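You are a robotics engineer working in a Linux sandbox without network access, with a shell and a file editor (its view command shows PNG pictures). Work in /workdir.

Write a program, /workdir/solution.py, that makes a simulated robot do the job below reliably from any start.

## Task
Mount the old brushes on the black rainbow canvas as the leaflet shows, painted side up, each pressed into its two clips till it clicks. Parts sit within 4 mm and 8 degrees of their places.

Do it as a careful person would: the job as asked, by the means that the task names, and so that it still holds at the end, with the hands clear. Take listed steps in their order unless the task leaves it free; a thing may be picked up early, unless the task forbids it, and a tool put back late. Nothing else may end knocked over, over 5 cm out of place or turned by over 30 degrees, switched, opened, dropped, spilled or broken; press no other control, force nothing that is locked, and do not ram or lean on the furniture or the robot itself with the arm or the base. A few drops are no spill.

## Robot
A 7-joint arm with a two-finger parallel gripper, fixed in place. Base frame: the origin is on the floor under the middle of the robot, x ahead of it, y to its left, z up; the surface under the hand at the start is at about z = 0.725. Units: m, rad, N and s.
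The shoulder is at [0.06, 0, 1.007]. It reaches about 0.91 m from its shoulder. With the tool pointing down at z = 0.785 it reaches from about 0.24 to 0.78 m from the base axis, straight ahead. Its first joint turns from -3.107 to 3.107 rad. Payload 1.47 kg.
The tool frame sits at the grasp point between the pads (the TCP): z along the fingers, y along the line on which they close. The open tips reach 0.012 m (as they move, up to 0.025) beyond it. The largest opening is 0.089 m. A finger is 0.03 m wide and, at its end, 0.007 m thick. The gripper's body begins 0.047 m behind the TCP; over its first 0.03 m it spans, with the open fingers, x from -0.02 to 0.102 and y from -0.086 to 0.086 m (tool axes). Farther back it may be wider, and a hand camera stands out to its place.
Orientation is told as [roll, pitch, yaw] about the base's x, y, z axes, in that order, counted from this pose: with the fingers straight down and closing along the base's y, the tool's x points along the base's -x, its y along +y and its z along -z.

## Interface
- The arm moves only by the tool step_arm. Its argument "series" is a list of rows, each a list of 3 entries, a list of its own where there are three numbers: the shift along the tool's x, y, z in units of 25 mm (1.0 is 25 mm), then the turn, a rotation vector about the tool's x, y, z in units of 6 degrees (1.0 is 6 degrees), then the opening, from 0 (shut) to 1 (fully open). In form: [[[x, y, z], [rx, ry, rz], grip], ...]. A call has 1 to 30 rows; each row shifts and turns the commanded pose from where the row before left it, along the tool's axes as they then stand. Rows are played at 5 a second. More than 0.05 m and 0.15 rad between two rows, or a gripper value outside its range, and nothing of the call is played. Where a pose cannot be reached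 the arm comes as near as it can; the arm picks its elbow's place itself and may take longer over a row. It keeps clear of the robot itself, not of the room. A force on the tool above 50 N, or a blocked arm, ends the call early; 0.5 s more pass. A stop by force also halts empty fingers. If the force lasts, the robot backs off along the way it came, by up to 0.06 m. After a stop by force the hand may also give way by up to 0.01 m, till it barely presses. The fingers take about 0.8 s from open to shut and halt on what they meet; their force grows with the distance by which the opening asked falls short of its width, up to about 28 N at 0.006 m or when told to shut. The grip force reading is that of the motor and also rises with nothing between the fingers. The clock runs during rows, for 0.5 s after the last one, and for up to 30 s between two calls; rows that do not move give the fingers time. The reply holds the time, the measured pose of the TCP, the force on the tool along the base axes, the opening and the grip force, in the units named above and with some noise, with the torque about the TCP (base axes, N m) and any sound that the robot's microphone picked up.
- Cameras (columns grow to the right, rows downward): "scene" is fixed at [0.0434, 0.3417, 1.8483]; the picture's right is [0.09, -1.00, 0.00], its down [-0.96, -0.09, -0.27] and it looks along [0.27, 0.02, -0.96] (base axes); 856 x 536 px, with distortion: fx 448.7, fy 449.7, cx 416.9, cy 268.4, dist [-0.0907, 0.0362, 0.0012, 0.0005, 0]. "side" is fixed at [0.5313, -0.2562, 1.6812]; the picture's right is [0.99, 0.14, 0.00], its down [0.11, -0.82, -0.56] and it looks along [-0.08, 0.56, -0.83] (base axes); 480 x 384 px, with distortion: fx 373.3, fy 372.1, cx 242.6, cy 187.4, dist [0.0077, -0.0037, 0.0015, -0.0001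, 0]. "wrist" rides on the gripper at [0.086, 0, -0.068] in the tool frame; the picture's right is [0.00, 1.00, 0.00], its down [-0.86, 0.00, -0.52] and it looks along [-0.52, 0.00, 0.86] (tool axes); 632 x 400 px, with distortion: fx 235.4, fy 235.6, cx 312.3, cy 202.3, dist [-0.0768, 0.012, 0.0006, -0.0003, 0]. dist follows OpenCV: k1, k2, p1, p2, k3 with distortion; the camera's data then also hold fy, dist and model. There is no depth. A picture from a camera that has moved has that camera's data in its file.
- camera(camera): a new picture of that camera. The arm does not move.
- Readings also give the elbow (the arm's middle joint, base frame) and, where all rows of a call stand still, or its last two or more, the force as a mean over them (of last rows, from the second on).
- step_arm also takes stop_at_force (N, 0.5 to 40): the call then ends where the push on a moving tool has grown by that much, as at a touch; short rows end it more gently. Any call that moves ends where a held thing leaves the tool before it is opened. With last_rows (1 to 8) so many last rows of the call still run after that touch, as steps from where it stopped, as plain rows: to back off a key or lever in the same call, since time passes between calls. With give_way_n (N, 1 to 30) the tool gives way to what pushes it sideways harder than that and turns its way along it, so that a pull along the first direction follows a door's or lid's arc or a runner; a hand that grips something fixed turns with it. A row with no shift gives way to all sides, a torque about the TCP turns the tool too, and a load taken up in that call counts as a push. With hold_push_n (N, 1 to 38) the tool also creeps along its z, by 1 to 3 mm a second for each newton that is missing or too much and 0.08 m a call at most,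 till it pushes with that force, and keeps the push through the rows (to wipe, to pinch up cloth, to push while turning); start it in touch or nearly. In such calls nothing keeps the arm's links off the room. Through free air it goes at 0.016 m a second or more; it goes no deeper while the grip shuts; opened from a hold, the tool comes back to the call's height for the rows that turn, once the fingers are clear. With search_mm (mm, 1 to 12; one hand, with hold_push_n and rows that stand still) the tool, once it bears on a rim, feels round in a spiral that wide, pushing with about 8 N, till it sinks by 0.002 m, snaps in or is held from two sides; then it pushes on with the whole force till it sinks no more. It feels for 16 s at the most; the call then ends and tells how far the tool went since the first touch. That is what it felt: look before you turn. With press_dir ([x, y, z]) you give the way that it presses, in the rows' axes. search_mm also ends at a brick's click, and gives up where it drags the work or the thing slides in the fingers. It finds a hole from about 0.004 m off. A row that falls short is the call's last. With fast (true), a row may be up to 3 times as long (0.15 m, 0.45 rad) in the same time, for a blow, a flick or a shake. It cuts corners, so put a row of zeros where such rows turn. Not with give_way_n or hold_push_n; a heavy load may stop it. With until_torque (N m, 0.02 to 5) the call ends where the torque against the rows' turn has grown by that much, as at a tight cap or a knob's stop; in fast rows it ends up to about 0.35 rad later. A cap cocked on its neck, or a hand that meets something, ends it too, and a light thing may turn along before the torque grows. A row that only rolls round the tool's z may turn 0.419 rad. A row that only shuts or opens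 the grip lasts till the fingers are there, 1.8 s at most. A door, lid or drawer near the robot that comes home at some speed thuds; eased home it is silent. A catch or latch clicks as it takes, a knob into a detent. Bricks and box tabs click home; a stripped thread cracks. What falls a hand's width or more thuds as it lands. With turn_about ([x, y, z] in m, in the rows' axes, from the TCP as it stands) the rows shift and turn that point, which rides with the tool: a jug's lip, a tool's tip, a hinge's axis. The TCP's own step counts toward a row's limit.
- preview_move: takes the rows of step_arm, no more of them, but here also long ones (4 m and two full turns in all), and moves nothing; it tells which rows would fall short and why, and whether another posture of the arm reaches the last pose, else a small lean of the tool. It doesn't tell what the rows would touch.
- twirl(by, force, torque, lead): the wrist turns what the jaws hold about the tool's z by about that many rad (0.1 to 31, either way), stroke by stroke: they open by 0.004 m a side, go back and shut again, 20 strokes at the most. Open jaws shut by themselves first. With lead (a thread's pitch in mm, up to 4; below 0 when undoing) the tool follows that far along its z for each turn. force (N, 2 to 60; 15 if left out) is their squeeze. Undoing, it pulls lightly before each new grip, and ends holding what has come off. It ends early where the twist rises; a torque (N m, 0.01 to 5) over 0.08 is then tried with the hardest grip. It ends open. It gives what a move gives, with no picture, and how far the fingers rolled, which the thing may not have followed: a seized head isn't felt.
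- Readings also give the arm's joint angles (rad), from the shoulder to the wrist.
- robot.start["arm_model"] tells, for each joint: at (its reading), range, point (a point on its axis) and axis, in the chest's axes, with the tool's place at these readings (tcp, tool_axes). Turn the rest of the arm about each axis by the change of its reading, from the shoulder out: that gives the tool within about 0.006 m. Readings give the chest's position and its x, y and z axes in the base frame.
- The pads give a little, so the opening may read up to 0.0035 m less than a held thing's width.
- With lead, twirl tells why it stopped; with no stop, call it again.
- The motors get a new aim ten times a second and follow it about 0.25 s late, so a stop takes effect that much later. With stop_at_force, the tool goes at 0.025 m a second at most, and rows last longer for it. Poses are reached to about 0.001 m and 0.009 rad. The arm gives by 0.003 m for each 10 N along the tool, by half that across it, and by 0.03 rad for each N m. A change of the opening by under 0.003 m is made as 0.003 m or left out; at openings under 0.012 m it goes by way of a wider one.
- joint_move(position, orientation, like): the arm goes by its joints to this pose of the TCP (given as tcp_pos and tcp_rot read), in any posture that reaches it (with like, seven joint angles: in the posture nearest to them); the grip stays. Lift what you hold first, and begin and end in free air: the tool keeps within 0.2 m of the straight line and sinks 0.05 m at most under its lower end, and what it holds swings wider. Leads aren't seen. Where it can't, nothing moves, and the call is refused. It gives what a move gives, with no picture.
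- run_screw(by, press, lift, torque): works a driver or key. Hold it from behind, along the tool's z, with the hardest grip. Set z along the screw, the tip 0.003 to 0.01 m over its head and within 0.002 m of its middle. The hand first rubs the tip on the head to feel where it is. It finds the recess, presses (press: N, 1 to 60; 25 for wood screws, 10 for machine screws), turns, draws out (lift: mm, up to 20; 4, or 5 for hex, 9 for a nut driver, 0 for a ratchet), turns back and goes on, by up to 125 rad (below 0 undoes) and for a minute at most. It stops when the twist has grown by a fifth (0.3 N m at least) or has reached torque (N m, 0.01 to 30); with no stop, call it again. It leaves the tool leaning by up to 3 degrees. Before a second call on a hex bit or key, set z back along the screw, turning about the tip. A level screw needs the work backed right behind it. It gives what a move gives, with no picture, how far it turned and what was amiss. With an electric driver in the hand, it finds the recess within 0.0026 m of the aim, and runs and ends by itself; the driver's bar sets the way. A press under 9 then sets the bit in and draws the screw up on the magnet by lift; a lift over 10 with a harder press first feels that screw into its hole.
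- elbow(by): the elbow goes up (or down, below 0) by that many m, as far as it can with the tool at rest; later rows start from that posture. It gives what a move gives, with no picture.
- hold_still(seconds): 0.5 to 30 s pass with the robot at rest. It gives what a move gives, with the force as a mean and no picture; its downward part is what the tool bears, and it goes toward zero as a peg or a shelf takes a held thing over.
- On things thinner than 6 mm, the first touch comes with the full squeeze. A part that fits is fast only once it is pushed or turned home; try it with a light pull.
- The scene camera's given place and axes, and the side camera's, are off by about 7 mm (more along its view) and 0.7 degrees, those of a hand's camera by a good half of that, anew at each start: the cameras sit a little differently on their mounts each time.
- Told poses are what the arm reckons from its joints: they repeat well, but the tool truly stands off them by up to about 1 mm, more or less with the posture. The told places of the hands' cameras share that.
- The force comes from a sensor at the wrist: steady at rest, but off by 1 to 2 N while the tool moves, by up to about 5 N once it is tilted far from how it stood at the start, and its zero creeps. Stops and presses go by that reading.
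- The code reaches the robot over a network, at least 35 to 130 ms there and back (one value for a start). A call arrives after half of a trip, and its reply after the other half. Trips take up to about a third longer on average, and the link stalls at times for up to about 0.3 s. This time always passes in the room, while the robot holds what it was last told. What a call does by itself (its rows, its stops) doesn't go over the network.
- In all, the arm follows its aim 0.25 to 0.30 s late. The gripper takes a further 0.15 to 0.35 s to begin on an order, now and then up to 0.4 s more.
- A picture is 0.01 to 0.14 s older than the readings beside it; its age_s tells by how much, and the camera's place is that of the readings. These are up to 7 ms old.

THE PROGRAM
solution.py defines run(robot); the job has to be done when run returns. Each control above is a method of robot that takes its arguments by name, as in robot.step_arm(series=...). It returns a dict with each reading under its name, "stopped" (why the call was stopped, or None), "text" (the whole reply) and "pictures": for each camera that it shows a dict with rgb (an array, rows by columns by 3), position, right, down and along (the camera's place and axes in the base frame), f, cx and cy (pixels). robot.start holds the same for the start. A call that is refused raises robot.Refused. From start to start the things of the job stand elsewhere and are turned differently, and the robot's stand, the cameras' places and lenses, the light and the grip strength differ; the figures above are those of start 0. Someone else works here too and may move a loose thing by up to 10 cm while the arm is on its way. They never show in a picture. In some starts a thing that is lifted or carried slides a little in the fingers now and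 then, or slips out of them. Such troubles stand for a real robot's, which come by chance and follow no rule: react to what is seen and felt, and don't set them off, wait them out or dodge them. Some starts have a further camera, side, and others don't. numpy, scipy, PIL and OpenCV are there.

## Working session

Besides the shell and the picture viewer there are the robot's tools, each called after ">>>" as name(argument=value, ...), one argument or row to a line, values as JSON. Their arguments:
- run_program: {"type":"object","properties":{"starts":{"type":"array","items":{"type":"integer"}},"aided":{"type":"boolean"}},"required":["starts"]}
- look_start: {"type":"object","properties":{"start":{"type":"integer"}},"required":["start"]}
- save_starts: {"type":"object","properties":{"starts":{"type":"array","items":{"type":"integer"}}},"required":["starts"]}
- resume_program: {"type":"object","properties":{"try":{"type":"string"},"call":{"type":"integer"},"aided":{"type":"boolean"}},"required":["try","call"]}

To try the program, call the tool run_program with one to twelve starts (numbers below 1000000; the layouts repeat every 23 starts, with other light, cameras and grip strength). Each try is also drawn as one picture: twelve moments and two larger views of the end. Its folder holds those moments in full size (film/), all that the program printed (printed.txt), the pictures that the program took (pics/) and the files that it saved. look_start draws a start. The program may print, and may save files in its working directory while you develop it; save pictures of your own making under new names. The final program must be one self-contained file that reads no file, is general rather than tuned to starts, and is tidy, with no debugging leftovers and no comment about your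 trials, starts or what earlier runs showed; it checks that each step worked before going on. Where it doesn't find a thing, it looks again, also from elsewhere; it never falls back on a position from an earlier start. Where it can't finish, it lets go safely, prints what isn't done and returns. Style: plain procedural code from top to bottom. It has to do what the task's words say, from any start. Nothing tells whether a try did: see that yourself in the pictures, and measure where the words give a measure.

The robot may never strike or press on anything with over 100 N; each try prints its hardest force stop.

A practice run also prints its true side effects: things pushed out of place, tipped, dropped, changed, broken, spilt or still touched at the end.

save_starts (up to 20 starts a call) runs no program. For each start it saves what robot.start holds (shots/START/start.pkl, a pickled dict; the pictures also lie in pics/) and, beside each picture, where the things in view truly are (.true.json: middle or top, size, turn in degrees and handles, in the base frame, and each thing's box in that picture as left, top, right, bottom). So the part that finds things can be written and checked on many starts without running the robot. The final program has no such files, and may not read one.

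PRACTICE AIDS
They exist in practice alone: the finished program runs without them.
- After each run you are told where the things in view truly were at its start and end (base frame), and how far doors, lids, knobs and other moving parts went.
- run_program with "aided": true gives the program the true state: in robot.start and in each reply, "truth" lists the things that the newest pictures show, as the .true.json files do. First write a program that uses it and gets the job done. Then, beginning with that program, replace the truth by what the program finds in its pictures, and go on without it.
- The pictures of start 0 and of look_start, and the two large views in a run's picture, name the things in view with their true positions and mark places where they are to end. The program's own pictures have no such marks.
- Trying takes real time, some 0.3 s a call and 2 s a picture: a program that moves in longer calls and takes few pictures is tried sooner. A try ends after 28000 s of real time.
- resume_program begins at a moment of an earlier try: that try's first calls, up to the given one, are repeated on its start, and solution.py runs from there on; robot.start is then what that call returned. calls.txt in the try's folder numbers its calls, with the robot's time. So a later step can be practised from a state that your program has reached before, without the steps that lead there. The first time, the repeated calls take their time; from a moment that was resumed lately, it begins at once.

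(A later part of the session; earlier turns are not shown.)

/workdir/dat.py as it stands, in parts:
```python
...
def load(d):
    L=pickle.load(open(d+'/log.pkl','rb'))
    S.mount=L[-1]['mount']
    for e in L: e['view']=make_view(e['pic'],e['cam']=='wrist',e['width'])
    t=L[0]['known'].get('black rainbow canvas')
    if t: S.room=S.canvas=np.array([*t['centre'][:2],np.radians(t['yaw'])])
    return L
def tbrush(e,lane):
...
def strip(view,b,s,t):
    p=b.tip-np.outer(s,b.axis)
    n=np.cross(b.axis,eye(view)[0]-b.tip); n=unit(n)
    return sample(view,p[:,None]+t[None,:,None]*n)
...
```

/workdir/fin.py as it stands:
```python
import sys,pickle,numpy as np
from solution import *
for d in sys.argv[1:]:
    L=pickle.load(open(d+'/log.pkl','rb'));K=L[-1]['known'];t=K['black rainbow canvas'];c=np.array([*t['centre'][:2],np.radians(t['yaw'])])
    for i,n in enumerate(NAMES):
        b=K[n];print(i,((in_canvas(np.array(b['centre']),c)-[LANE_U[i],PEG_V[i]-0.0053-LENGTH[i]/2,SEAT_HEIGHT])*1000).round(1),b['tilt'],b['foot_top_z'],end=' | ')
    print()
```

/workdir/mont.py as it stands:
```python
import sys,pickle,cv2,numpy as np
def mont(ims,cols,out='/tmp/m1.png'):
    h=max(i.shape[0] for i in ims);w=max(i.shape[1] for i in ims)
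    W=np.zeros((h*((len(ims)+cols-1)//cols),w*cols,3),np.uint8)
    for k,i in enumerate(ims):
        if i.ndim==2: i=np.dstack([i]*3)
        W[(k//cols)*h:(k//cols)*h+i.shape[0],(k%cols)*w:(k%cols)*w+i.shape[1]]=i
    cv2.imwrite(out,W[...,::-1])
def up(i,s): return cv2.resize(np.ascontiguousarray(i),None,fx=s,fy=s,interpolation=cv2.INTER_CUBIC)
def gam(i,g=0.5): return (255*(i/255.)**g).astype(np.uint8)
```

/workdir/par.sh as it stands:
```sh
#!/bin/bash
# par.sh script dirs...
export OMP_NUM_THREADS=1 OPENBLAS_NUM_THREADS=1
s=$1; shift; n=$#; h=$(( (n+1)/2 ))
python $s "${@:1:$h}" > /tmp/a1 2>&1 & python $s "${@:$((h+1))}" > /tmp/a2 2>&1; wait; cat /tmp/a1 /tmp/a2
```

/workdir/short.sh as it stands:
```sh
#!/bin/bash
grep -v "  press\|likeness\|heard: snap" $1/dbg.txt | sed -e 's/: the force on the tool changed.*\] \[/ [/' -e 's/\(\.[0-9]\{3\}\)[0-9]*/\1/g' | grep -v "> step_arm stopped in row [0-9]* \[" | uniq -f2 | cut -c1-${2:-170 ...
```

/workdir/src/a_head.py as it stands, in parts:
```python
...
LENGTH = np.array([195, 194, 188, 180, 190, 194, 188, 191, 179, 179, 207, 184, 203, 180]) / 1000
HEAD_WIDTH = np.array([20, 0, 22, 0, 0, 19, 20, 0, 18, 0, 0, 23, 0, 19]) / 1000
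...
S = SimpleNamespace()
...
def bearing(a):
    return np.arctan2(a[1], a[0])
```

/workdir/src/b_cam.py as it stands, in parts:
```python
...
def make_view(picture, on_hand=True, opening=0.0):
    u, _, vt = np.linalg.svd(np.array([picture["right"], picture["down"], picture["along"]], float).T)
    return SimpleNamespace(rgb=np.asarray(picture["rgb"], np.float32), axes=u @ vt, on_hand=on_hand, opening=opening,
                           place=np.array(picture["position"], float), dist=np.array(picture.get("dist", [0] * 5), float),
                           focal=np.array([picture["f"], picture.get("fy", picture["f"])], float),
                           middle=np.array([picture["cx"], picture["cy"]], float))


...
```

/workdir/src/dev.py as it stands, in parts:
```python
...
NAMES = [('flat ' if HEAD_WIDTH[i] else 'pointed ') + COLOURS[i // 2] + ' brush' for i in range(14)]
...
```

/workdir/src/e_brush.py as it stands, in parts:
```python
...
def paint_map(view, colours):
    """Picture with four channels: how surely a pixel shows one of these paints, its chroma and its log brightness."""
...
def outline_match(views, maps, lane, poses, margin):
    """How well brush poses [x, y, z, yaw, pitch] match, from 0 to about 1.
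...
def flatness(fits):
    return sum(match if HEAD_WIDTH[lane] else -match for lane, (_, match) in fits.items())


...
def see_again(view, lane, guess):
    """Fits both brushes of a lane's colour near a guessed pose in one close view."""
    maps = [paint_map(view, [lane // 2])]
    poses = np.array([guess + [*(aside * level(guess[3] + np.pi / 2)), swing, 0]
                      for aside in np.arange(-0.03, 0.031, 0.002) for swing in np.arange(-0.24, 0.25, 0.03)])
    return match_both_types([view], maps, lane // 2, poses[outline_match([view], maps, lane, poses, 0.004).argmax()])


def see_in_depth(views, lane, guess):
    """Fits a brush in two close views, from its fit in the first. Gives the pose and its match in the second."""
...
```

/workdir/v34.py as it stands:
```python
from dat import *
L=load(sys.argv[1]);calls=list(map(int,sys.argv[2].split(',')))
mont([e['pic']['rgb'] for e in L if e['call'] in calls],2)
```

View /tmp/m1.png

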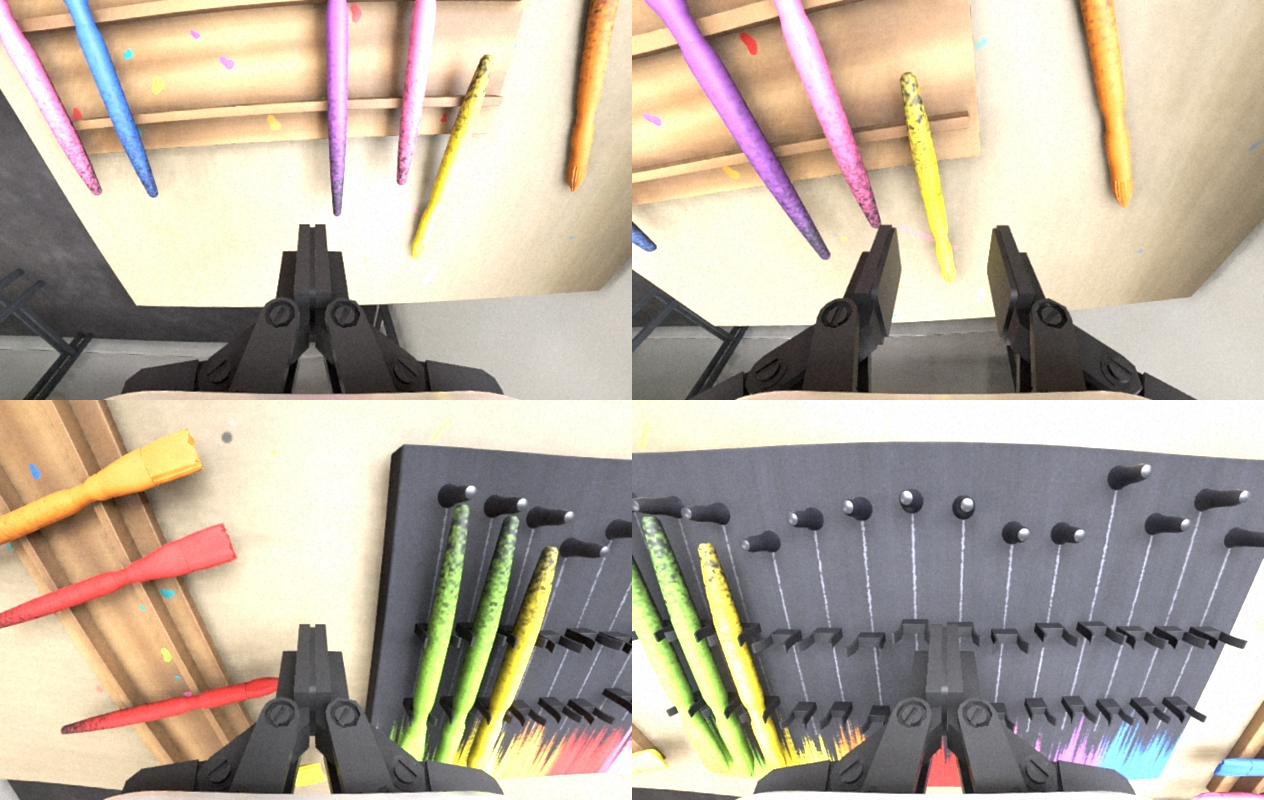

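```bash
cd /workdir && cat > v27.py <<'EOF'
from dat import *
import re
# collects close views with true poses in one file
out=[]
for d in sorted(glob.glob('runs/01[367]_*')):
    try: L=load(d)
    except Exception as e: print(d,e);continue
    if not L[0]['known']: continue
    S.room=S.canvas=np.array([*L[0]['known']['black rainbow canvas']['centre'][:2],np.radians(L[0]['known']['black rainbow canvas']['yaw'])])
    m=re.search(r'cast \[(.*?)\] \[(.*?)\]',''.join(open(f).read() for f in glob.glob(d+'/*.txt')))
    seen=set()
    for i,e in enumerate(L):
        k=e['tag'][1]
        if e['tag'][0]=='side' and i+1<len(L) and L[i+1]['tag']==('hover',k):
            spot=L[i+1]['place']
            k=min((k,k^1),key=lambda j:np.linalg.norm(np.array(e['known'][NAMES[j]]['centre'])-spot))
            if k in seen: continue
            seen.add(k);b=tbrush(e,k);mid=b.tip-b.axis*LENGTH[k]/2
            out.append(dict(run=d[5:],lane=k,mount=S.mount,pose=np.array([*mid,bearing(b.axis)+np.pi*(b.tilt>100),np.arcsin(b.axis[2])]),tilt=b.tilt,pics=[(x['pic'],x['width']) for x in (e,L[i+1])],canvas=S.canvas,cast=np.float32(m.group(1).split()),table=np.float32(m.group(2).split())))
pickle.dump(out,open('close.pkl','wb'));print(len(out))
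EOF
python v27.py; cat > v41.py <<'EOF'
from dat import *
C=pickle.load(open('close.pkl','rb'));rng=np.random.default_rng(0)
for i,c in list(enumerate(C))[int(sys.argv[1])::2]:
    S.mount=c['mount'];S.canvas=c['canvas'];views=[make_view(p,True,w) for p,w in c['pics']];S.cast=c['cast']
    lane=c['lane'];g=c['pose']+[0.002,0.002,0,0,0];g[4]=0
    fits=see_again(views[0],lane,g);sg=1 if HEAD_WIDTH[lane] else -1
    deep={k:see_in_depth(views,k,fits[k][0]) for k in fits};maps=[paint_map(v,[lane//2]) for v in views]
    both={k:(0,outline_match(views,maps,k,deep[k][0][None],0.002)[0]) for k in fits}
    print(i,c['run'],lane,c['tilt'],'%.3f %.3f %.3f'%(sg*flatness(fits),sg*flatness(deep),sg*flatness(both)),'m %.2f %.2f'%(fits[lane][1],deep[lane][1]),flush=True)
EOF
time ./par.sh v41.py 0 1 > /tmp/o41; awk '$5<0.05||$7<0.04' /tmp/o41 | sort -k3n; wc -l /tmp/o41
```

```text
runs/016_start41 Ran out of input
267
250 017_start33 0 0 0.045 0.065 0.060 m 0.66 0.57
63 016_start36 0 0 0.046 0.101 0.098 m 0.71 0.65
14 016_start25 1 1 0.046 0.101 0.059 m 0.79 0.65
148 017_start24 1 0 0.033 0.089 0.087 m 0.68 0.63
251 017_start33 1 0 0.038 0.081 0.074 m 0.75 0.61
254 017_start41 1 0 0.047 0.076 0.059 m 0.69 0.67
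11 013_start9 2 29 -0.020 0.185 0.089 m 0.83 0.74
135 017_start23 2 0 0.017 0.092 0.060 m 0.73 0.65
149 017_start24 2 0 0.041 0.047 0.038 m 0.65 0.51
191 017_start28 2 0 0.002 0.115 0.103 m 0.75 0.65
205 017_start29 2 8 0.015 0.254 0.149 m 0.74 0.72
238 017_start32 2 29 0.000 0.185 0.110 m 0.82 0.72
255 017_start41 2 12 0.014 0.118 0.090 m 0.73 0.63
33 016_start32 2 29 -0.002 0.198 0.115 m 0.82 0.72
51 016_start35 2 0 0.012 0.116 0.101 m 0.75 0.67
65 016_start36 2 0 -0.008 0.094 0.077 m 0.70 0.61
178 017_start27 3 0 0.048 0.108 0.121 m 0.68 0.64
30 016_start27 3 0 0.040 0.143 0.126 m 0.66 0.64
151 017_start24 4 7 0.042 0.084 0.074 m 0.78 0.79
193 017_start28 4 0 0.037 0.163 0.143 m 0.66 0.77
124 017_start20 5 0 0.015 0.102 0.102 m 0.73 0.68
166 017_start26 5 0 0.013 0.132 0.091 m 0.75 0.72
180 017_start27 5 0 0.046 0.117 0.099 m 0.67 0.61
208 017_start29 5 0 0.011 0.061 0.091 m 0.75 0.67
241 017_start32 5 0 0.022 0.089 0.091 m 0.74 0.71
54 016_start35 5 0 0.042 0.088 0.069 m 0.76 0.66
82 016_start39 5 0 0.048 0.109 0.112 m 0.75 0.68
113 016_start42 8 0 0.037 0.099 0.090 m 0.77 0.72
156 017_start24 9 0 0.020 0.053 0.048 m 0.69 0.62
22 016_start25 9 0 -0.011 0.090 0.044 m 0.67 0.70
262 017_start41 9 0 0.032 0.107 0.072 m 0.69 0.71
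87 016_start39 10 0 0.233 -0.015 0.017 m 0.89 0.10
89 016_start39 12 88 -0.032 -0.023 -0.023 m 0.40 0.44
267 /tmp/o41
real	2m9.071s
user	4m13.159s
sys	0m1.548s
```

```bash
cd /workdir && ./short.sh runs/017_start41 160 | awk '/LANE 7 /{f=1} f' | grep -v "track\|pull\|MOVED.*\(green\|yellow\|orange\|red\)" | head -42; python fin.py runs/017_start41 | tr '|' '\n' | sed -n 8,11p
```

```text
[255 391] LANE 7 True
[257 395]   > joint_move None [] [0.325, -0.337, 0.005, 2.143, 0.007, 1.333, -0.005]
[259 399] side 0.770 0.110 0.122 err [-1.6 -3.7  7.5] z0.746 p-0.5 t24
[261 401] hover 0.802 err [-0.5  0.4 -0.1] z0.738 p-6.3 t24 0.926
[261 401] grip (offset=(0.083), aside=0, opening=0.021, blocked=(0.0), cost=(0.0), pitch=(0.0), roll=(0.0))
[263 406] down short 0.894 low 7.858 err [ 0.611 -0.4   -0.894] [-0.5  1.  -0.5] [-0.274  1.037 -0.311  1.082  0.29   1.169 -0.084]
[264 407] shut 0.012 [-0.4  0.8 -0.3] [ 0.545 -0.352 -0.686]
[265 407]   truth in hand shut [ 0.845 -0.736 -0.201] 24
[268 412]   truth in hand carry [ 0.49   0.556 -0.291] 25
[270 415] laid False [ 0.77   0.38  -1.109] [-0.4  0.1  0.4] 0.012 [ 0.298  0.115 -0.051  2.538  0.016  0.483  0.183]
[274 419]   truth in lane [0.025 1.165 1.   ] 0.0 26
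[276 421] inspect 7.5 -2.0 0.913 0.054
[279 428] regrip 0.0 0.0 -0.002 True 0.012 [ 0.974  0.04  -2.   ]
[286 436]   truth in lane [ 0.867 -1.883  1.   ] 0.0 26
[288 439] inspect 7.5 1.5 0.927 0.070
[301 452] pressed False 46.0 [0.  0.  0.1]
[303 454]   truth in lane [ 0.867 -1.883  1.   ] 1.0 27
[305 456] inspect 7.5 1.5 0.925 0.074
[308 462] regrip 0.0 0.0 0.001 True 0.012 [ 0.423 -0.126 -2.2  ]
[315 470]   truth in lane [-0.027  0.167  1.   ] 0.0 29
[317 472] inspect 7.5 -1.5 0.926 0.060
[328 484]   > OFF [ 6.499  0.243 14.2  ] [0.122, -0.024, 0.126, 2.505, 0.005, 0.653, 0.192] [-0.3, 0.4, -0.4]
[328 484] pressed False 0.1 [ 0.1 -0.1  0.1]
[330 486] MOVED black rainbow canvas [0.44, 0.137, 0.744] [0.442, 0.22, 0.744] -87.0 -90.0 ('lane', 8)
[330 486]   truth in lane [-0.5  1.3  0. ] 11.0 90
[332 488] inspect 172.5 -6.0 0.748 0.010
[346 508] leaflet [ 0.13   0.164 -0.743] 0.908 cast [0.009 0.029] [0.065 0.172]
[346 508] loose 1:0.46/0.03 4:0.47/-0.04 4:0.42/0.13 4:0.36/0.01 5:0.79/-0.20 5:0.78/0.27 5:0.40/0.08 5:0.32/0.06 6:0.87/0.25 6:0.82/-0.15
[348 526] side 0.452 -0.019 0.125 err [-27.1 -48.2  -5.7] z0.751 p-2.5 t90
[362 546] leaflet [ 0.13   0.164 -0.743] 0.906 cast [0.01 0.03] [0.064 0.166]
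[362 546] loose 1:0.46/0.00 1:0.46/-0.11 4:0.47/-0.03 4:0.36/-0.03 5:0.80/0.28 5:0.80/-0.27 5:0.38/0.06 5:0.33/0.01 5:0.31/0.04 6:0.89/0.27 6:0.83/-0.18
[364 562] side 0.242 -0.120 -0.027 err [50.9  5.6 12.8] z0.769 p-0.2 t90
[378 582] leaflet [ 0.13   0.164 -0.743] 0.914 cast [0.008 0.031] [0.068 0.168]
[378 582] loose 1:0.46/-0.10 4:0.43/-0.07 4:0.31/-0.24 4:0.31/0.05 4:0.29/0.04 5:0.79/0.28 5:0.77/-0.25 5:0.40/0.20 5:0.39/0.09 6:0.85/0.32 6:0.79/-0.14
[380 598] side 0.658 -0.028 -0.069 err [381.7 -93.9 -16.4] z0.740 p0.6 t90
[382 600] hover 0.604 err [381.5 -85.9  -8. ] z0.749 p0.0 t90 0.589
[382 600] grip (offset=(0.075), aside=0, opening=0.021, blocked=(0.130), cost=(3.266), pitch=(0.0), roll=(0.0))
[384 604] down short -0.4 low 19.1 err [ 0.287 -0.45   0.4  ] [-0.2  0.7 -0.3] [-0.719  0.002  0.044  2.737  0.002  0.403  0.956]
[385 606] shut 0.012 [-0.2  0.7 -0.4] [ 0.287 -0.45   0.3  ]
[386 606]   truth in hand shut [-381.391  -86.014   -8.   ] 90
[389 610] MOVED pointed pink brush [0.322, -0.196, 0.749] [0.45, 0.181, 0.806] 176.0 -90.0 ('carry', 8)
[389 610]   truth in hand carry [-24.369   1.079  46.353] 90
 7 [ 0.5 -0.2  0. ] 0 [0.751, 0.763] 
 8 [-0.5  1.3  0. ] 90 [0.748, 0.766] 
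 9 [-0.5  1.   0. ] 180 [0.751, 0.763] 
 10 [ 0.5 -1.   0. ] 0 [0.751, 0.763] 
```

```bash
cd /workdir && ./short.sh runs/017_start30 160 | awk '/LANE 2 /{f=1} f' | grep -v "pull" | head -70
```

```text
[103 165] LANE 2 True
[105 169] side 0.8 -0.110 -0.071 err [0.5 1.  0.5] z0.749 p-0.1 t0
[107 171] hover 0.654 err [0.2 0.2 0. ] z0.749 p0.0 t0 0.912
[107 171] grip (offset=(0.072), aside=0, opening=0.021, blocked=(0.121), cost=(2.177), pitch=(0.0), roll=(0.0))
[109 175] down short 0.2 low 19.630 err [ 0.207  0.63  -0.2  ] [0.2 0.1 0.3] [-0.407  0.305 -0.342  2.327  0.204  0.532  0.738]
[110 176] shut 0.012 [0.3 0.  0.3] [-0.008  0.446  0.9  ]
[111 176]   truth in hand shut [-0.228 -0.153 -0.001] 0
[114 182]   truth in hand carry [-25.915   0.804  15.8  ] 28
[114 182] track [ 0.261 -0.01  -1.462] 0.960
[114 182]   slid [-3.1  4.   0. ] 0.210
[116 184] laid True [  1.241  -0.286 -12.998] [0.  0.1 0. ] 0.012 [ 0.169  0.106  0.152  2.508 -0.033  0.525  0.476]
[120 188]   truth in lane [  0.138 -27.277   5.   ] -6.0 16
[122 191] MOVED black rainbow canvas [0.425, 0.034, 0.744] [0.409, -0.096, 0.744] -97.0 -96.0 ('lane', 3)
[122 191] MOVED flat green brush [0.447, 0.208, 0.757] [0.427, 0.078, 0.757] -97.0 -96.0 ('lane', 3)
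[122 191] MOVED pointed green brush [0.44, 0.182, 0.757] [0.42, 0.052, 0.757] -97.0 -96.0 ('lane', 3)
[122 191] MOVED flat yellow brush [0.435, 0.155, 0.757] [0.417, 0.025, 0.757] -97.0 -96.0 ('lane', 3)
[122 191] MOVED pointed orange brush [0.561, -0.351, 0.748] [0.557, -0.399, 0.748] -176.0 -178.0 ('lane', 3)
[122 191] MOVED pointed pink brush [0.283, -0.314, 0.748] [0.278, -0.338, 0.743] 15.0 23.0 ('lane', 3)
[122 191] MOVED pointed purple brush [0.478, -0.312, 0.749] [0.476, -0.357, 0.749] 175.0 172.0 ('lane', 3)
[122 191] MOVED flat purple brush [0.433, -0.301, 0.749] [0.43, -0.345, 0.749] 175.0 174.0 ('lane', 3)
[122 191] MOVED flat blue brush [0.341, -0.291, 0.749] [0.339, -0.333, 0.749] 175.0 174.0 ('lane', 3)
[122 191]   truth in lane [ -0.404 -27.612   6.   ] -15.0 18
[122 191] track [-0.442 -0.473  3.114] 0.265
[124 193]   truth in lane [ -0.195 -29.601   4.   ] -4.0 27
[124 193] track [-1.971  4.075 23.979] 0.585
[126 196]   truth in lane [ -0.195 -29.601   4.   ] -4.0 27
[128 198]   truth in lane [  0.8   -29.497   5.   ] 0.0 20
[128 198] track [-0.285 -0.538  1.424] 0.550
[128 198] inspect 142.5 19.0 0.780 0.011
[130 200] track [ 0.024  0.527 -0.809] 0.561
[142 219] leaflet [ 0.011  0.193 -0.743] 0.922 cast [-0.013 -0.008] [0.061 0.167]
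[142 219] loose 0:0.72/0.04 0:0.71/0.04 1:0.65/0.05 1:0.63/-0.10 2:0.91/0.16 2:0.63/-0.16 3:0.89/0.19 3:0.86/-0.10 3:0.29/0.00 4:0.78/0.08 4:0.66/-0.08 5:0.81/0
[144 238] side 0.697 0.131 0.047 err [ 54.7  22.5 -10.3] z0.751 p0.4 t20
[146 239] hover 0.619 err [53.1 26.6 -2.8] z0.759 p-0.8 t20 0.992
[146 239] grip (offset=(0.080), aside=0, opening=0.021, blocked=(0.037), cost=(0.0), pitch=(0.0), roll=(0.0))
[148 243] down short 9.238 low 38.557 err [ 0.411  0.44  -9.238] [0.4 0.3 1. ] [-0.194  0.065  0.244  2.564 -0.023  0.527  0.173]
[150 245] grip (offset=(0.029), aside=0, opening=0.021, blocked=(0.013), cost=(16.567), pitch=(0.0), roll=(0.0))
[152 249] down short -0.425 low 28.172 err [-0.213  0.069  0.425] [0.4 0.2 0.2] [-0.182  0.227  0.215  2.386 -0.093  0.546  0.211]
[153 250] shut 0.010 [0.5 1.1 0. ] [-0.047 -0.25   0.323]
[159 257] track [-0.883 -0.974  0.666] 0.546
[171 276] leaflet [ 0.011  0.193 -0.743] 0.933 cast [-0.011 -0.008] [0.059 0.165]
[171 276] loose 0:0.72/0.04 0:0.70/0.03 1:0.68/0.07 1:0.63/-0.09 2:0.92/0.15 2:0.63/-0.15 3:0.90/0.19 3:0.87/-0.10 4:0.77/0.08 4:0.66/-0.07 5:0.81/0.47 5:0.79/-
[173 294] side 0.702 -0.008 0.072 err [ 55.2  23.3 -11.1] z0.750 p0.1 t21
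[175 296] hover 0.606 err [53.7 25.9 -4.7] z0.757 p0.2 t21 0.992
[175 296] grip (offset=(0.131), aside=0, opening=0.021, blocked=(0.063), cost=(19.401), pitch=(0.0), roll=(0.0))
[177 300] down short 8.343 low 35.97 err [ 0.307 -1.44  -8.343] [0.8 1.8 0.6] [-0.175 -0.084  0.265  2.758  0.047  0.464  0.143]
[179 302] grip (offset=(0.072), aside=0, opening=0.021, blocked=(0.010), cost=(30.609), pitch=(0.0), roll=(0.0))
[181 305] down short 10.951 low 38.735 err [  0.013   0.965 -10.952] [ 0.1 -0.3  1.1] [-0.192  0.077  0.239  2.555 -0.04   0.513  0.175]
[183 307] grip (offset=(0.017), aside=0, opening=0.021, blocked=(0.013), cost=(38.775), pitch=(0.0), roll=(0.0))
[185 312] down short 0.270 low 28.235 err [ 0.678 -0.661 -0.27 ] [0.6 0.5 1.5] [-0.18   0.251  0.208  2.356 -0.103  0.541  0.206]
[186 313] shut 0.009 [0.7 0.2 0.5] [ 0.678 -0.661 -0.17 ]
[192 320] track [-0.072 -0.133 -0.407] 0.571
[204 339] leaflet [ 0.011  0.193 -0.743] 0.932 cast [-0.013 -0.008] [0.06  0.163]
[204 339] loose 0:0.66/0.05 1:0.64/0.03 1:0.52/-0.04 2:0.93/0.14 2:0.66/-0.16 3:0.91/0.21 3:0.90/-0.11 4:0.76/0.08 4:0.72/-0.09 5:0.83/0.29 5:0.78/-0.17 6:0.98/
[206 354] side 0.703 0.025 0.034 err [56.1 22.3 -6.7] z0.755 p4.5 t21
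[208 356] hover 0.603 err [55.  25.1 -4.1] z0.757 p0.3 t21 0.993
[208 356] grip (offset=(0.088), aside=0, opening=0.021, blocked=(0.019), cost=(47.620), pitch=(0.0), roll=(0.0))
[210 360] down short 10.516 low 38.835 err [  0.526  -0.112 -10.517] [0.3 0.  1.6] [-0.169  0.033  0.225  2.608 -0.017  0.499  0.157]
[212 362] grip (offset=(0.131), aside=-0.002, opening=0.017, blocked=(0.092), cost=(63.421), pitch=(0.0), roll=(0.0))
[214 366] down short 10.812 low 38.848 err [  0.689  -0.597 -10.812] [-0.1 -0.2  2. ] [-0.143 -0.094  0.236  2.756  0.059  0.471  0.134]
[216 368] grip (offset=(0.017), aside=-0.002, opening=0.017, blocked=(0.030), cost=(75.679), pitch=(0.0), roll=(0.0))
[218 372] down short -0.200 low 28.288 err [-0.707 -0.561  0.201] [ 0.2 -0.4  0.8] [-0.155  0.246  0.192  2.363 -0.105  0.532  0.206]
[219 373] shut 0.009 [-0.2 -2.6  0.6] [-0.418  0.417  0.202]
[225 380] track [-0.813  1.313  2.971] 0.553
[236 399]   > step_arm None ["out of reach, approached as far as the arm can: row 11 (row 11: the arm would meet the robot's body; short by 0.006 m and 0.017 ra
[238 401] leaflet [ 0.013  0.195 -0.743] 0.928 cast [-0.011 -0.009] [0.057 0.164]
[238 401] loose 0:0.66/0.05 1:0.66/0.06 1:0.59/-0.06 2:0.90/0.11 2:0.60/-0.11 3:0.87/-0.11 3:0.85/0.17 3:0.28/0.01 4:0.80/0.08 4:0.66/-0.07 5:0.81/0.52 5:0.78/-
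[240 419] side 0.672 -0.008 0.059 err [77.1 28.5 -0.9] z0.761 p0.2 t22
[242 422] hover 0.496 err [83.5 25.  -4. ] z0.758 p-0.3 t22 0.994
[242 422] grip (offset=(0.131), aside=0.002, opening=0.017, blocked=(0.094), cost=(88.980), pitch=(0.0), roll=(0.0))
```

```bash
cd /workdir && awk '/^\[(29[0-9]|30[01]|31[7-9]|32[0-9]) /' runs/017_start41/dbg.txt | grep "press\|>" | sed -e 's/\(\.[0-9]\{1\}\)[0-9]*/\1/g' | cut -c1-150; python v34.py runs/017_start30 111,114,120,122; grep -n "^11[4-9]\|^12[0-3]" runs/017_start30/calls.txt | cut -c1-200
```

```text
[291 443]   press [-1.3 -0.3  -3.   ] [ 0.2 -0.5  0.2  ] [-0.4 -0.8  5.9] False
[292 444]   press [-2.4 -0.7 -5.5  ] [ 0.0 -0.5  0.   ] [ 0.2 -0.9  8.5] False
[293 444]   press [-3.5 -1.0 -8.   ] [ 0.0 -0.5 -0.2  ] [-2.5 -0.2 14.9] False
[294 445]   press [ -4.9  -1.3  -10.5  ] [-0.0 -0.5 -0.3  ] [-1.2 -1.7 18.2] False
[295 446]   press [ -6.1  -1.8 -13.   ] [-0.0 -0.6 -0.3  ] [-1.7 -1.5 23.9] False
[296 447]   press [ -7.4   -2.2 -15.5  ] [-0.0 -0.6 -0.5  ] [-1.2 -1.  27.2] False
[297 448]   press [ -8.7  -2.6  -18.   ] [-0.0 -0.7 -0.5  ] [-0.6 -0.3 30.5] False
[298 448]   press [ -9.8  -2.9 -20.5  ] [-0.0 -0.7 -0.6  ] [-1.5 -1.6 36.6] False
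[299 449]   press [-11.1  -3.4 -23.   ] [-0.1 -0.7 -0.6  ] [-1.1 -1.1 40.2] False
[300 450]   press [-12.3  -3.8   -25.5  ] [-0.1 -0.8 -0.7  ] [-1.7 -0.7 46. ] False
[301 452] pressed False 46.0 [0.  0.  0.1]
[320 477]   press [-1.3 -0.3 -3.   ] [ 0.1 -0.4 -0.1  ] [-1.6 -1.   6.6] False
[321 478]   press [-2.6 -0.7 -5.5 ] [ 0.0 -0.6 -0.3  ] [-1.4 -0.6  9.4] False
[322 478]   press [-3.8 -1.0 -8.   ] [ 0.0 -0.7 -0.5  ] [-2.1 -0.3 15.3] False
[323 479]   press [ -5.1  -1.3 -10.5  ] [-0.1 -1.0 -0.7  ] [ 1.7 -1.5 15.7] False
[324 480]   press [ -6.1  -1.8 -13.   ] [-0.1 -1.1 -0.8  ] [-1.  -0.6 22.4] False
[325 481]   press [ -7.3  -2.1 -15.5  ] [-0.1 -1.3 -0.9  ] [ 0.1 -1.1 27.3] False
[326 482]   press [ -8.4  -2.5 -18.   ] [-0.5 -2.8 -3.2  ] [-0.3  0.1  0.1] False
[327 483]   press [-10.7  -3.1 -23.   ] [-2.8 -3.0 -8.3  ] [ 0.1 -0.2  0.1] False
[328 484]   > OFF [ 6.4  0.2 14.2  ] [0.1, -0.0, 0.1, 2.5, 0.0, 0.6, 0.1] [-0.3, 0.4, -0.4]
[328 484] pressed False 0.1 [ 0.1 -0.1  0.1]
114:114 181.6 s camera
115:115 183.0 s step_arm
116:116 184.4 s step_arm
117:117 185.7 s step_arm
118:118 186.7 s step_arm
119:119 188.3 s step_arm
120:120 188.5 s camera
121:121 190.6 s step_arm
122:122 190.7 s camera
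123:123 192.9 s step_arm
```

View /tmp/m1.png

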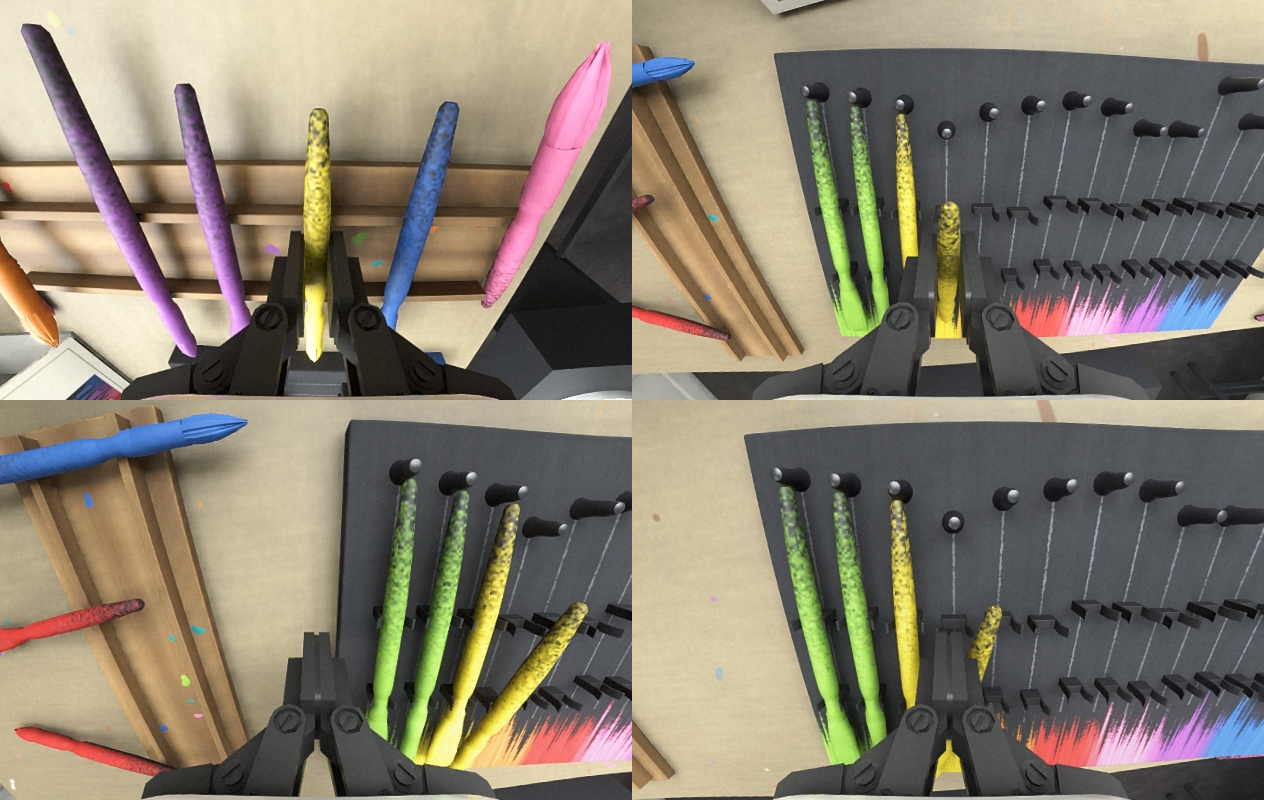

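```bash
cd /workdir && ./short.sh runs/017_start41 130 | awk '/^\[389 /{f=1} f' | grep -v "track\|MOVED.*\(green\|yellow\|orange\|red\)\|loose\|leaflet\|grip (\|down short\|shut" | awk '/LANE 9/{exit} {print}' | head -60; echo; cat runs/01[67]*/dbg.txt | grep -h " track " | awk '{print int($NF*20)/20}' | sort -n | uniq -c | tr '\n' ';'; echo; cat runs/01[67]*/dbg.txt | grep -h " likeness " | awk '{print int($4*10)/10, ($5<150)}' | sort -n | uniq -c | tr '\n' ';'; echo; cat runs/01[67]*/dbg.txt | grep -h " laid " | sed 's/\[\([0-9]* [0-9]*\)\]//; s/[][]/ /g' | awk '{print $2, int($5+(($5>0)?0.5:-0.5))}' | sort -k2n | uniq -c | tr '\n' ';'
```

```text
[389 610] MOVED pointed pink brush [0.322, -0.196, 0.749] [0.45, 0.181, 0.806] 176.0 -90.0 ('carry', 8)
[389 610]   truth in hand carry [-24.369   1.079  46.353] 90
[391 613] laid True [  0.456   0.149 -12.3  ] [-0.2  0.6 -0.6] 0.012 [-0.11   0.204  0.532  2.407 -0.194  0.564  0.576]
[395 616] MOVED pointed pink brush [0.45, 0.181, 0.806] [0.432, 0.18, 0.77] -90.0 -90.0 ('lane', 8)
[395 616]   truth in lane [-0.5  1.3  0. ] 32.0 90
[397 619] MOVED black rainbow canvas [0.442, 0.22, 0.744] [0.445, 0.208, 0.744] -90.0 -90.0 ('lane', 8)
[397 619] MOVED pointed pink brush [0.432, 0.18, 0.77] [0.435, 0.14, 0.757] -90.0 90.0 ('lane', 8)
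[397 619]   truth in lane [-0.5  1.3  0. ] 65.0 90
[397 619] inspect 75.0 1.5 0.632 0.026
[413 657] side 0.479 -0.007 0.046 err [19.8 45.4 13.8] z0.770 p1.8 t90
[427 679] LANE 8 False
[429 697] side 0.390 -0.004 0.069 err [  5.3 -10.5 -26.2] z0.730 p0.6 t180
[445 734] side 0.437 -0.022 0.064 err [  8.1  -7.6 -25.5] z0.731 p0.0 t180
[461 771] side 0.454 -0.041 -0.043 err [ 6.6  8.8 12.4] z0.769 p-1.4 t180
[477 807] side 0.484 0.106 -0.116 err [25.3 69.6  5.4] z0.762 p4.0 t180
[493 844] side 0.446 -0.037 -0.054 err [ 7.2 10.1 14.8] z0.771 p0.8 t180

    721 0;     15 0.05;     11 0.1;      1 0.15;      2 0.2;      4 0.25;      4 0.3;      1 0.35;      4 0.4;      8 0.45;     13 0.5;     17 0.55;     18 0.6;     10 0.65;     19 0.7;     20 0.75;     62 0.8;    136 0.85;    222 0.9;    176 0.95;     14 1;
      1 -0.3 0;      1 -0.2 0;      2 -0.1 0;      7 0 0;      2 0.1 0;      2 0.2 0;      2 0.3 0;      1 0.3 1;      3 0.4 0;      1 0.4 1;      5 0.5 0;      9 0.6 0;      6 0.7 0;      1 0.7 1;     20 0.8 0;      1 0.8 1;    212 0.9 0;
      1 False -82;      1 False -73;      1 True -67;      1 False -61;      1 True -59;      1 False -50;      1 False -33;      1 True -19;      1 True -13;      1 True -12;      2 True -11;      1 True -10;      2 True -9;      2 True -8;      2 True -6;      3 True -5;     11 True -4;     28 True -3;     26 True -2;     24 False -1;     20 True -1;     76 False 0;     62 True 0;      6 False 1;      1 False 2;
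```

```bash
cd /workdir && cat > v42.py <<'EOF'
import glob,re,numpy as np
from collections import Counter
good=[d for d in sorted(glob.glob('runs/01[367]_*')) if d[5:] not in('016_start27','016_start32','016_start41')]
W=[];T=Counter();Lk=[];La=[]
for d in good:
    try: ls=open(d+'/dbg.txt').read().split('\n')
    except: continue
    bad=d[5:] in('017_start30','017_start33','017_start41')
    g=None
    for i,l in enumerate(ls):
        w=l.split()
        if len(w)<3: continue
        if w[2]=='grip' and 'offset' in l: g=[float(re.search(k+r'=\(?([-\d.e]+)',l).group(1)) for k in('offset','pitch','roll')]
        if w[2]=='shut': ws=float(w[3])
        if 'truth in hand carry' in l: tc=int(w[-1]);off=np.float32(re.search(r'carry \[(.*?)\]',l).group(1).split())
        if w[2]=='track' and not bad: T[int(float(w[-1])*20)/20]+=1
        if w[2]=='likeness' and float(w[3])<0.85: Lk.append((d[5:],w[3],w[4],round(g[0],3),ls[i+1].split(']',1)[1].strip() if 'slid' in ls[i+1] else ''))
        if w[2]=='laid':
            m=re.findall(r'\[(.*?)\]',l);dz=float(m[1].split()[2]);wl=float(l.split(']')[3].split()[0])
            t=next((int(x.split()[-1]) for x in ls[i:i+9] if 'truth in lane' in x),-1)
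            if (3<t<42) or (wl>0.0124) or dz<-2.5: W.append((d[5:],w[0],np.round(g,2).tolist(),ws,wl,'carry',tc,'lane',t,'dz',round(dz,1)))
            La.append(wl)
for x in W: print(*x)
print(sorted(Counter(La).items()));print(sorted(T.items()))
for x in Lk: print(*x)
EOF
python v42.py
```

```text
013_start0 [93 [0.12, 0.0, -0.21] 0.0127 0.0127 carry 10 lane 1 dz -0.5
013_start17 [57 [0.08, 0.0, 0.0] 0.0122 0.0122 carry 10 lane 1 dz -4.5
013_start18 [32 [0.08, 0.0, 0.0] 0.0128 0.0128 carry 23 lane 22 dz -2.4
013_start20 [32 [0.08, 0.0, 0.0] 0.0119 0.0119 carry 172 lane 180 dz -8.1
013_start4 [154 [0.08, 0.0, 0.0] 0.0119 0.0119 carry 8 lane 1 dz -2.6
016_start34 [248 [0.08, 0.0, 0.24] 0.0127 0.0127 carry 10 lane 1 dz -1.7
016_start34 [361 [0.1, 0.1, -0.1] 0.0127 0.0127 carry 18 lane 26 dz -0.2
016_start35 [142 [0.08, -0.31, -0.1] 0.012 0.0125 carry 30 lane 13 dz -1.6
016_start35 [388 [0.11, 0.0, 0.0] 0.012 0.012 carry 8 lane 1 dz -3.2
016_start36 [379 [0.08, 0.0, 0.0] 0.012 0.012 carry 8 lane 1 dz -2.7
016_start39 [193 [0.09, 0.0, 0.0] 0.012 0.012 carry 8 lane 1 dz -3.2
016_start39 [325 [0.08, 0.0, 0.0] 0.012 0.012 carry 8 lane 1 dz -2.8
016_start39 [424 [0.08, 0.0, 0.0] 0.012 0.012 carry 9 lane 1 dz -4.2
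016_start39 [574 [0.03, 0.0, 0.0] 0.012 0.012 carry 8 lane 1 dz -5.1
016_start40 [165 [0.1, 0.0, -0.14] 0.0125 0.0125 carry 9 lane 1 dz -1.1
016_start40 [376 [0.08, 0.0, 0.0] 0.012 0.012 carry 8 lane 1 dz -2.9
016_start42 [130 [0.08, 0.0, 0.0] 0.012 0.012 carry 7 lane 1 dz -4.1
016_start42 [157 [0.08, 0.0, 0.0] 0.012 0.012 carry 8 lane 1 dz -2.8
016_start42 [186 [0.08, 0.0, 0.0] 0.012 0.012 carry 8 lane 1 dz -2.8
016_start42 [322 [0.08, 0.0, 0.0] 0.012 0.012 carry 8 lane 1 dz -2.9
016_start42 [349 [0.08, 0.0, 0.0] 0.012 0.012 carry 8 lane 1 dz -2.9
016_start42 [375 [0.1, 0.0, 0.0] 0.012 0.012 carry 8 lane 1 dz -2.7
016_start42 [454 [0.1, 0.0, 0.0] 0.012 0.012 carry 8 lane 1 dz -3.6
016_start42 [477 [0.08, 0.0, 0.0] 0.012 0.012 carry 8 lane 1 dz -3.5
017_start20 [55 [0.09, 0.1, 0.0] 0.0119 0.0119 carry 2 lane 1 dz -2.7
017_start20 [106 [0.08, 0.0, 0.0] 0.0119 0.0119 carry 8 lane 1 dz -4.5
017_start20 [157 [0.09, 0.0, 0.0] 0.0119 0.0119 carry 8 lane 26 dz -5.8
017_start20 [271 [0.08, 0.0, 0.0] 0.0119 0.0119 carry 8 lane 1 dz -4.4
017_start20 [294 [0.08, 0.0, 0.0] 0.0119 0.0119 carry 172 lane -1 dz -2.7
017_start20 [381 [0.08, 0.0, 0.0] 0.0119 0.0119 carry 8 lane 1 dz -3.2
017_start20 [407 [0.1, 0.0, 0.0] 0.0119 0.0119 carry 8 lane 1 dz -2.6
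017_start20 [435 [0.08, 0.0, 0.0] 0.0119 0.0119 carry 8 lane 1 dz -4.9
017_start23 [143 [0.09, 0.0, 0.03] 0.012 0.012 carry 8 lane 1 dz -2.7
017_start23 [248 [0.08, 0.0, 0.0] 0.012 0.012 carry 8 lane 1 dz -2.8
017_start23 [342 [0.11, 0.0, -0.21] 0.0127 0.0127 carry 10 lane 1 dz -0.5
017_start23 [399 [0.1, 0.0, -0.21] 0.0127 0.0127 carry 10 lane 1 dz -0.6
017_start23 [426 [0.08, 0.0, 0.0] 0.012 0.012 carry 8 lane 1 dz -3.5
017_start26 [107 [0.08, 0.0, 0.0] 0.012 0.012 carry 9 lane 1 dz -2.6
017_start26 [132 [0.09, 0.0, 0.0] 0.012 0.012 carry 8 lane 1 dz -2.5
017_start26 [211 [0.09, 0.0, 0.0] 0.012 0.012 carry 8 lane 1 dz -2.5
017_start26 [316 [0.08, 0.0, 0.0] 0.0131 0.0127 carry 69 lane 55 dz 0.0
017_start26 [453 [0.08, 0.0, 0.0] 0.012 0.012 carry 8 lane 1 dz -3.5
017_start27 [247 [0.08, 0.21, 0.35] 0.0129 0.0123 carry 4 lane 1 dz -2.7
017_start27 [386 [0.14, 0.0, 0.0] 0.0175 0.0175 carry 8 lane 1 dz -0.5
017_start28 [383 [0.08, 0.0, 0.0] 0.012 0.012 carry 8 lane 1 dz -4.1
017_start30 [116 [0.07, 0.0, 0.0] 0.012 0.012 carry 28 lane 16 dz -13.0
017_start31 [110 [0.08, 0.0, 0.0] 0.012 0.012 carry 8 lane 1 dz -2.6
017_start31 [138 [0.09, 0.1, 0.24] 0.012 0.012 carry 38 lane 45 dz -3.2
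017_start31 [293 [0.07, 0.0, 0.0] 0.012 0.012 carry 133 lane 135 dz -2.8
017_start31 [483 [0.08, 0.0, 0.0] 0.012 0.012 carry 8 lane 1 dz -2.8
017_start32 [216 [0.1, 0.0, 0.0] 0.012 0.012 carry 46 lane 45 dz -6.2
017_start32 [427 [0.08, 0.0, 0.0] 0.012 0.012 carry 8 lane 1 dz -3.6
017_start32 [483 [0.08, 0.0, 0.0] 0.012 0.012 carry 8 lane 1 dz -4.3
017_start41 [137 [0.08, 0.0, -0.14] 0.0125 0.0125 carry 9 lane 1 dz -3.9
017_start41 [166 [0.09, 0.0, -0.21] 0.0129 0.0129 carry 12 lane 1 dz -0.6
017_start41 [191 [0.09, 0.0, 0.0] 0.0122 0.0122 carry 8 lane 1 dz -2.5
017_start41 [245 [0.09, 0.0, 0.0] 0.0122 0.0122 carry 8 lane 1 dz -3.8
017_start41 [270 [0.08, 0.0, 0.0] 0.0129 0.0129 carry 25 lane 26 dz -1.1
017_start41 [391 [0.08, 0.0, 0.0] 0.0122 0.0122 carry 90 lane 90 dz -12.3
017_start41 [571 [0.1, -0.21, -0.31] 0.0129 0.0125 carry 19 lane 1 dz -0.9
[(0.0103, 1), (0.0108, 1), (0.0109, 1), (0.0112, 1), (0.0119, 46), (0.012, 174), (0.0122, 12), (0.0123, 4), (0.0124, 3), (0.0125, 4), (0.0127, 6), (0.0128, 1), (0.0129, 2), (0.0175, 1)]
[(0.0, 2), (0.6, 9), (0.65, 5), (0.7, 8), (0.75, 14), (0.8, 59), (0.85, 119), (0.9, 178), (0.95, 176), (1.0, 14)]
013_start17 0.6921 724 0.08 slid [-0.1  0.  20. ] 0.9641
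013_start20 0.4557 651 0.079 slid [ -0.4  -3.  -60. ] 0.5654
013_start9 0.7939 124 0.017 
016_start25 0.4211 124 0.021 
016_start34 0.7285 480 0.057 slid [0. 0. 0.] 0.7285
016_start35 -0.2111 678 0.082 slid [  4.3  -2.  120. ] 0.6613
016_start36 0.6865 803 0.09 slid [ -1.9   0.  -60. ] 0.7092
016_start36 0.8496 868 0.103 slid [0. 0. 0.] 0.8496
016_start39 0.6931 868 0.1 slid [0. 0. 0.] 0.6931
016_start39 0.8496 868 0.103 slid [0. 0. 0.] 0.8496
016_start39 0.4815 274 0.033 slid [ -6.2   0.  200. ] 0.5465
016_start42 0.4025 768 0.083 slid [-0.6  0.  10. ] 0.9645
017_start20 0.2972 688 0.08 slid [-0.4  0.  20. ] 0.945
017_start20 0.6728 678 0.079 slid [  0.  -2. -20.] 0.7014
017_start24 0.8429 574 0.08 slid [0. 0. 0.] 0.8429
017_start26 0.5025 844 0.09 slid [-0.4 -1.   0. ] 0.9687
017_start26 0.6298 868 0.091 slid [-0.3  0.  20. ] 0.9651
017_start27 0.8159 344 0.041 slid [0. 0. 0.] 0.8159
017_start27 0.6348 248 0.029 slid [ -0.9   0.  -50. ] 0.7072
017_start27 0.3236 843 0.09 slid [ 0.  0. 70.] 0.8795
017_start27 0.6857 796 0.09 slid [-0.5  0.   0. ] 0.9504
017_start27 0.7828 828 0.092 slid [0. 0. 0.] 0.7828
017_start27 0.8005 798 0.083 slid [0. 0. 0.] 0.8005
017_start27 0.7015 308 0.028 slid [ -0.3   0.  -20. ] 0.7218
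017_start27 0.5767 246 0.038 slid [ -0.6   0.  -20. ] 0.5998
017_start28 0.8103 152 0.027 slid [0. 0. 0.] 0.8103
017_start30 0.825 763 0.084 slid [-0.1  0.  10. ] 0.9743
017_start30 -0.0476 633 0.072 slid [-3.1  4.   0. ] 0.2101
017_start31 0.7142 668 0.071 slid [0. 0. 0.] 0.7142
017_start31 0.6659 798 0.116 slid [0. 0. 0.] 0.6659
017_start32 0.7671 124 0.017 
017_start32 0.5551 336 0.029 slid [ -0.2   0.  -20. ] 0.5647
017_start32 0.0292 868 0.098 slid [-0.8  0.  20. ] 0.9624
017_start32 0.8157 389 0.04 slid [0. 0. 0.] 0.8157
017_start33 0.6482 243 0.029 slid [0. 0. 0.] 0.6482
017_start33 0.7732 868 0.092 slid [0. 0. 0.] 0.7732
017_start41 0.6759 845 0.103 slid [0. 0. 0.] 0.6759
017_start41 0.5015 768 0.084 slid [ 1.1  0.  20. ] 0.9289
```

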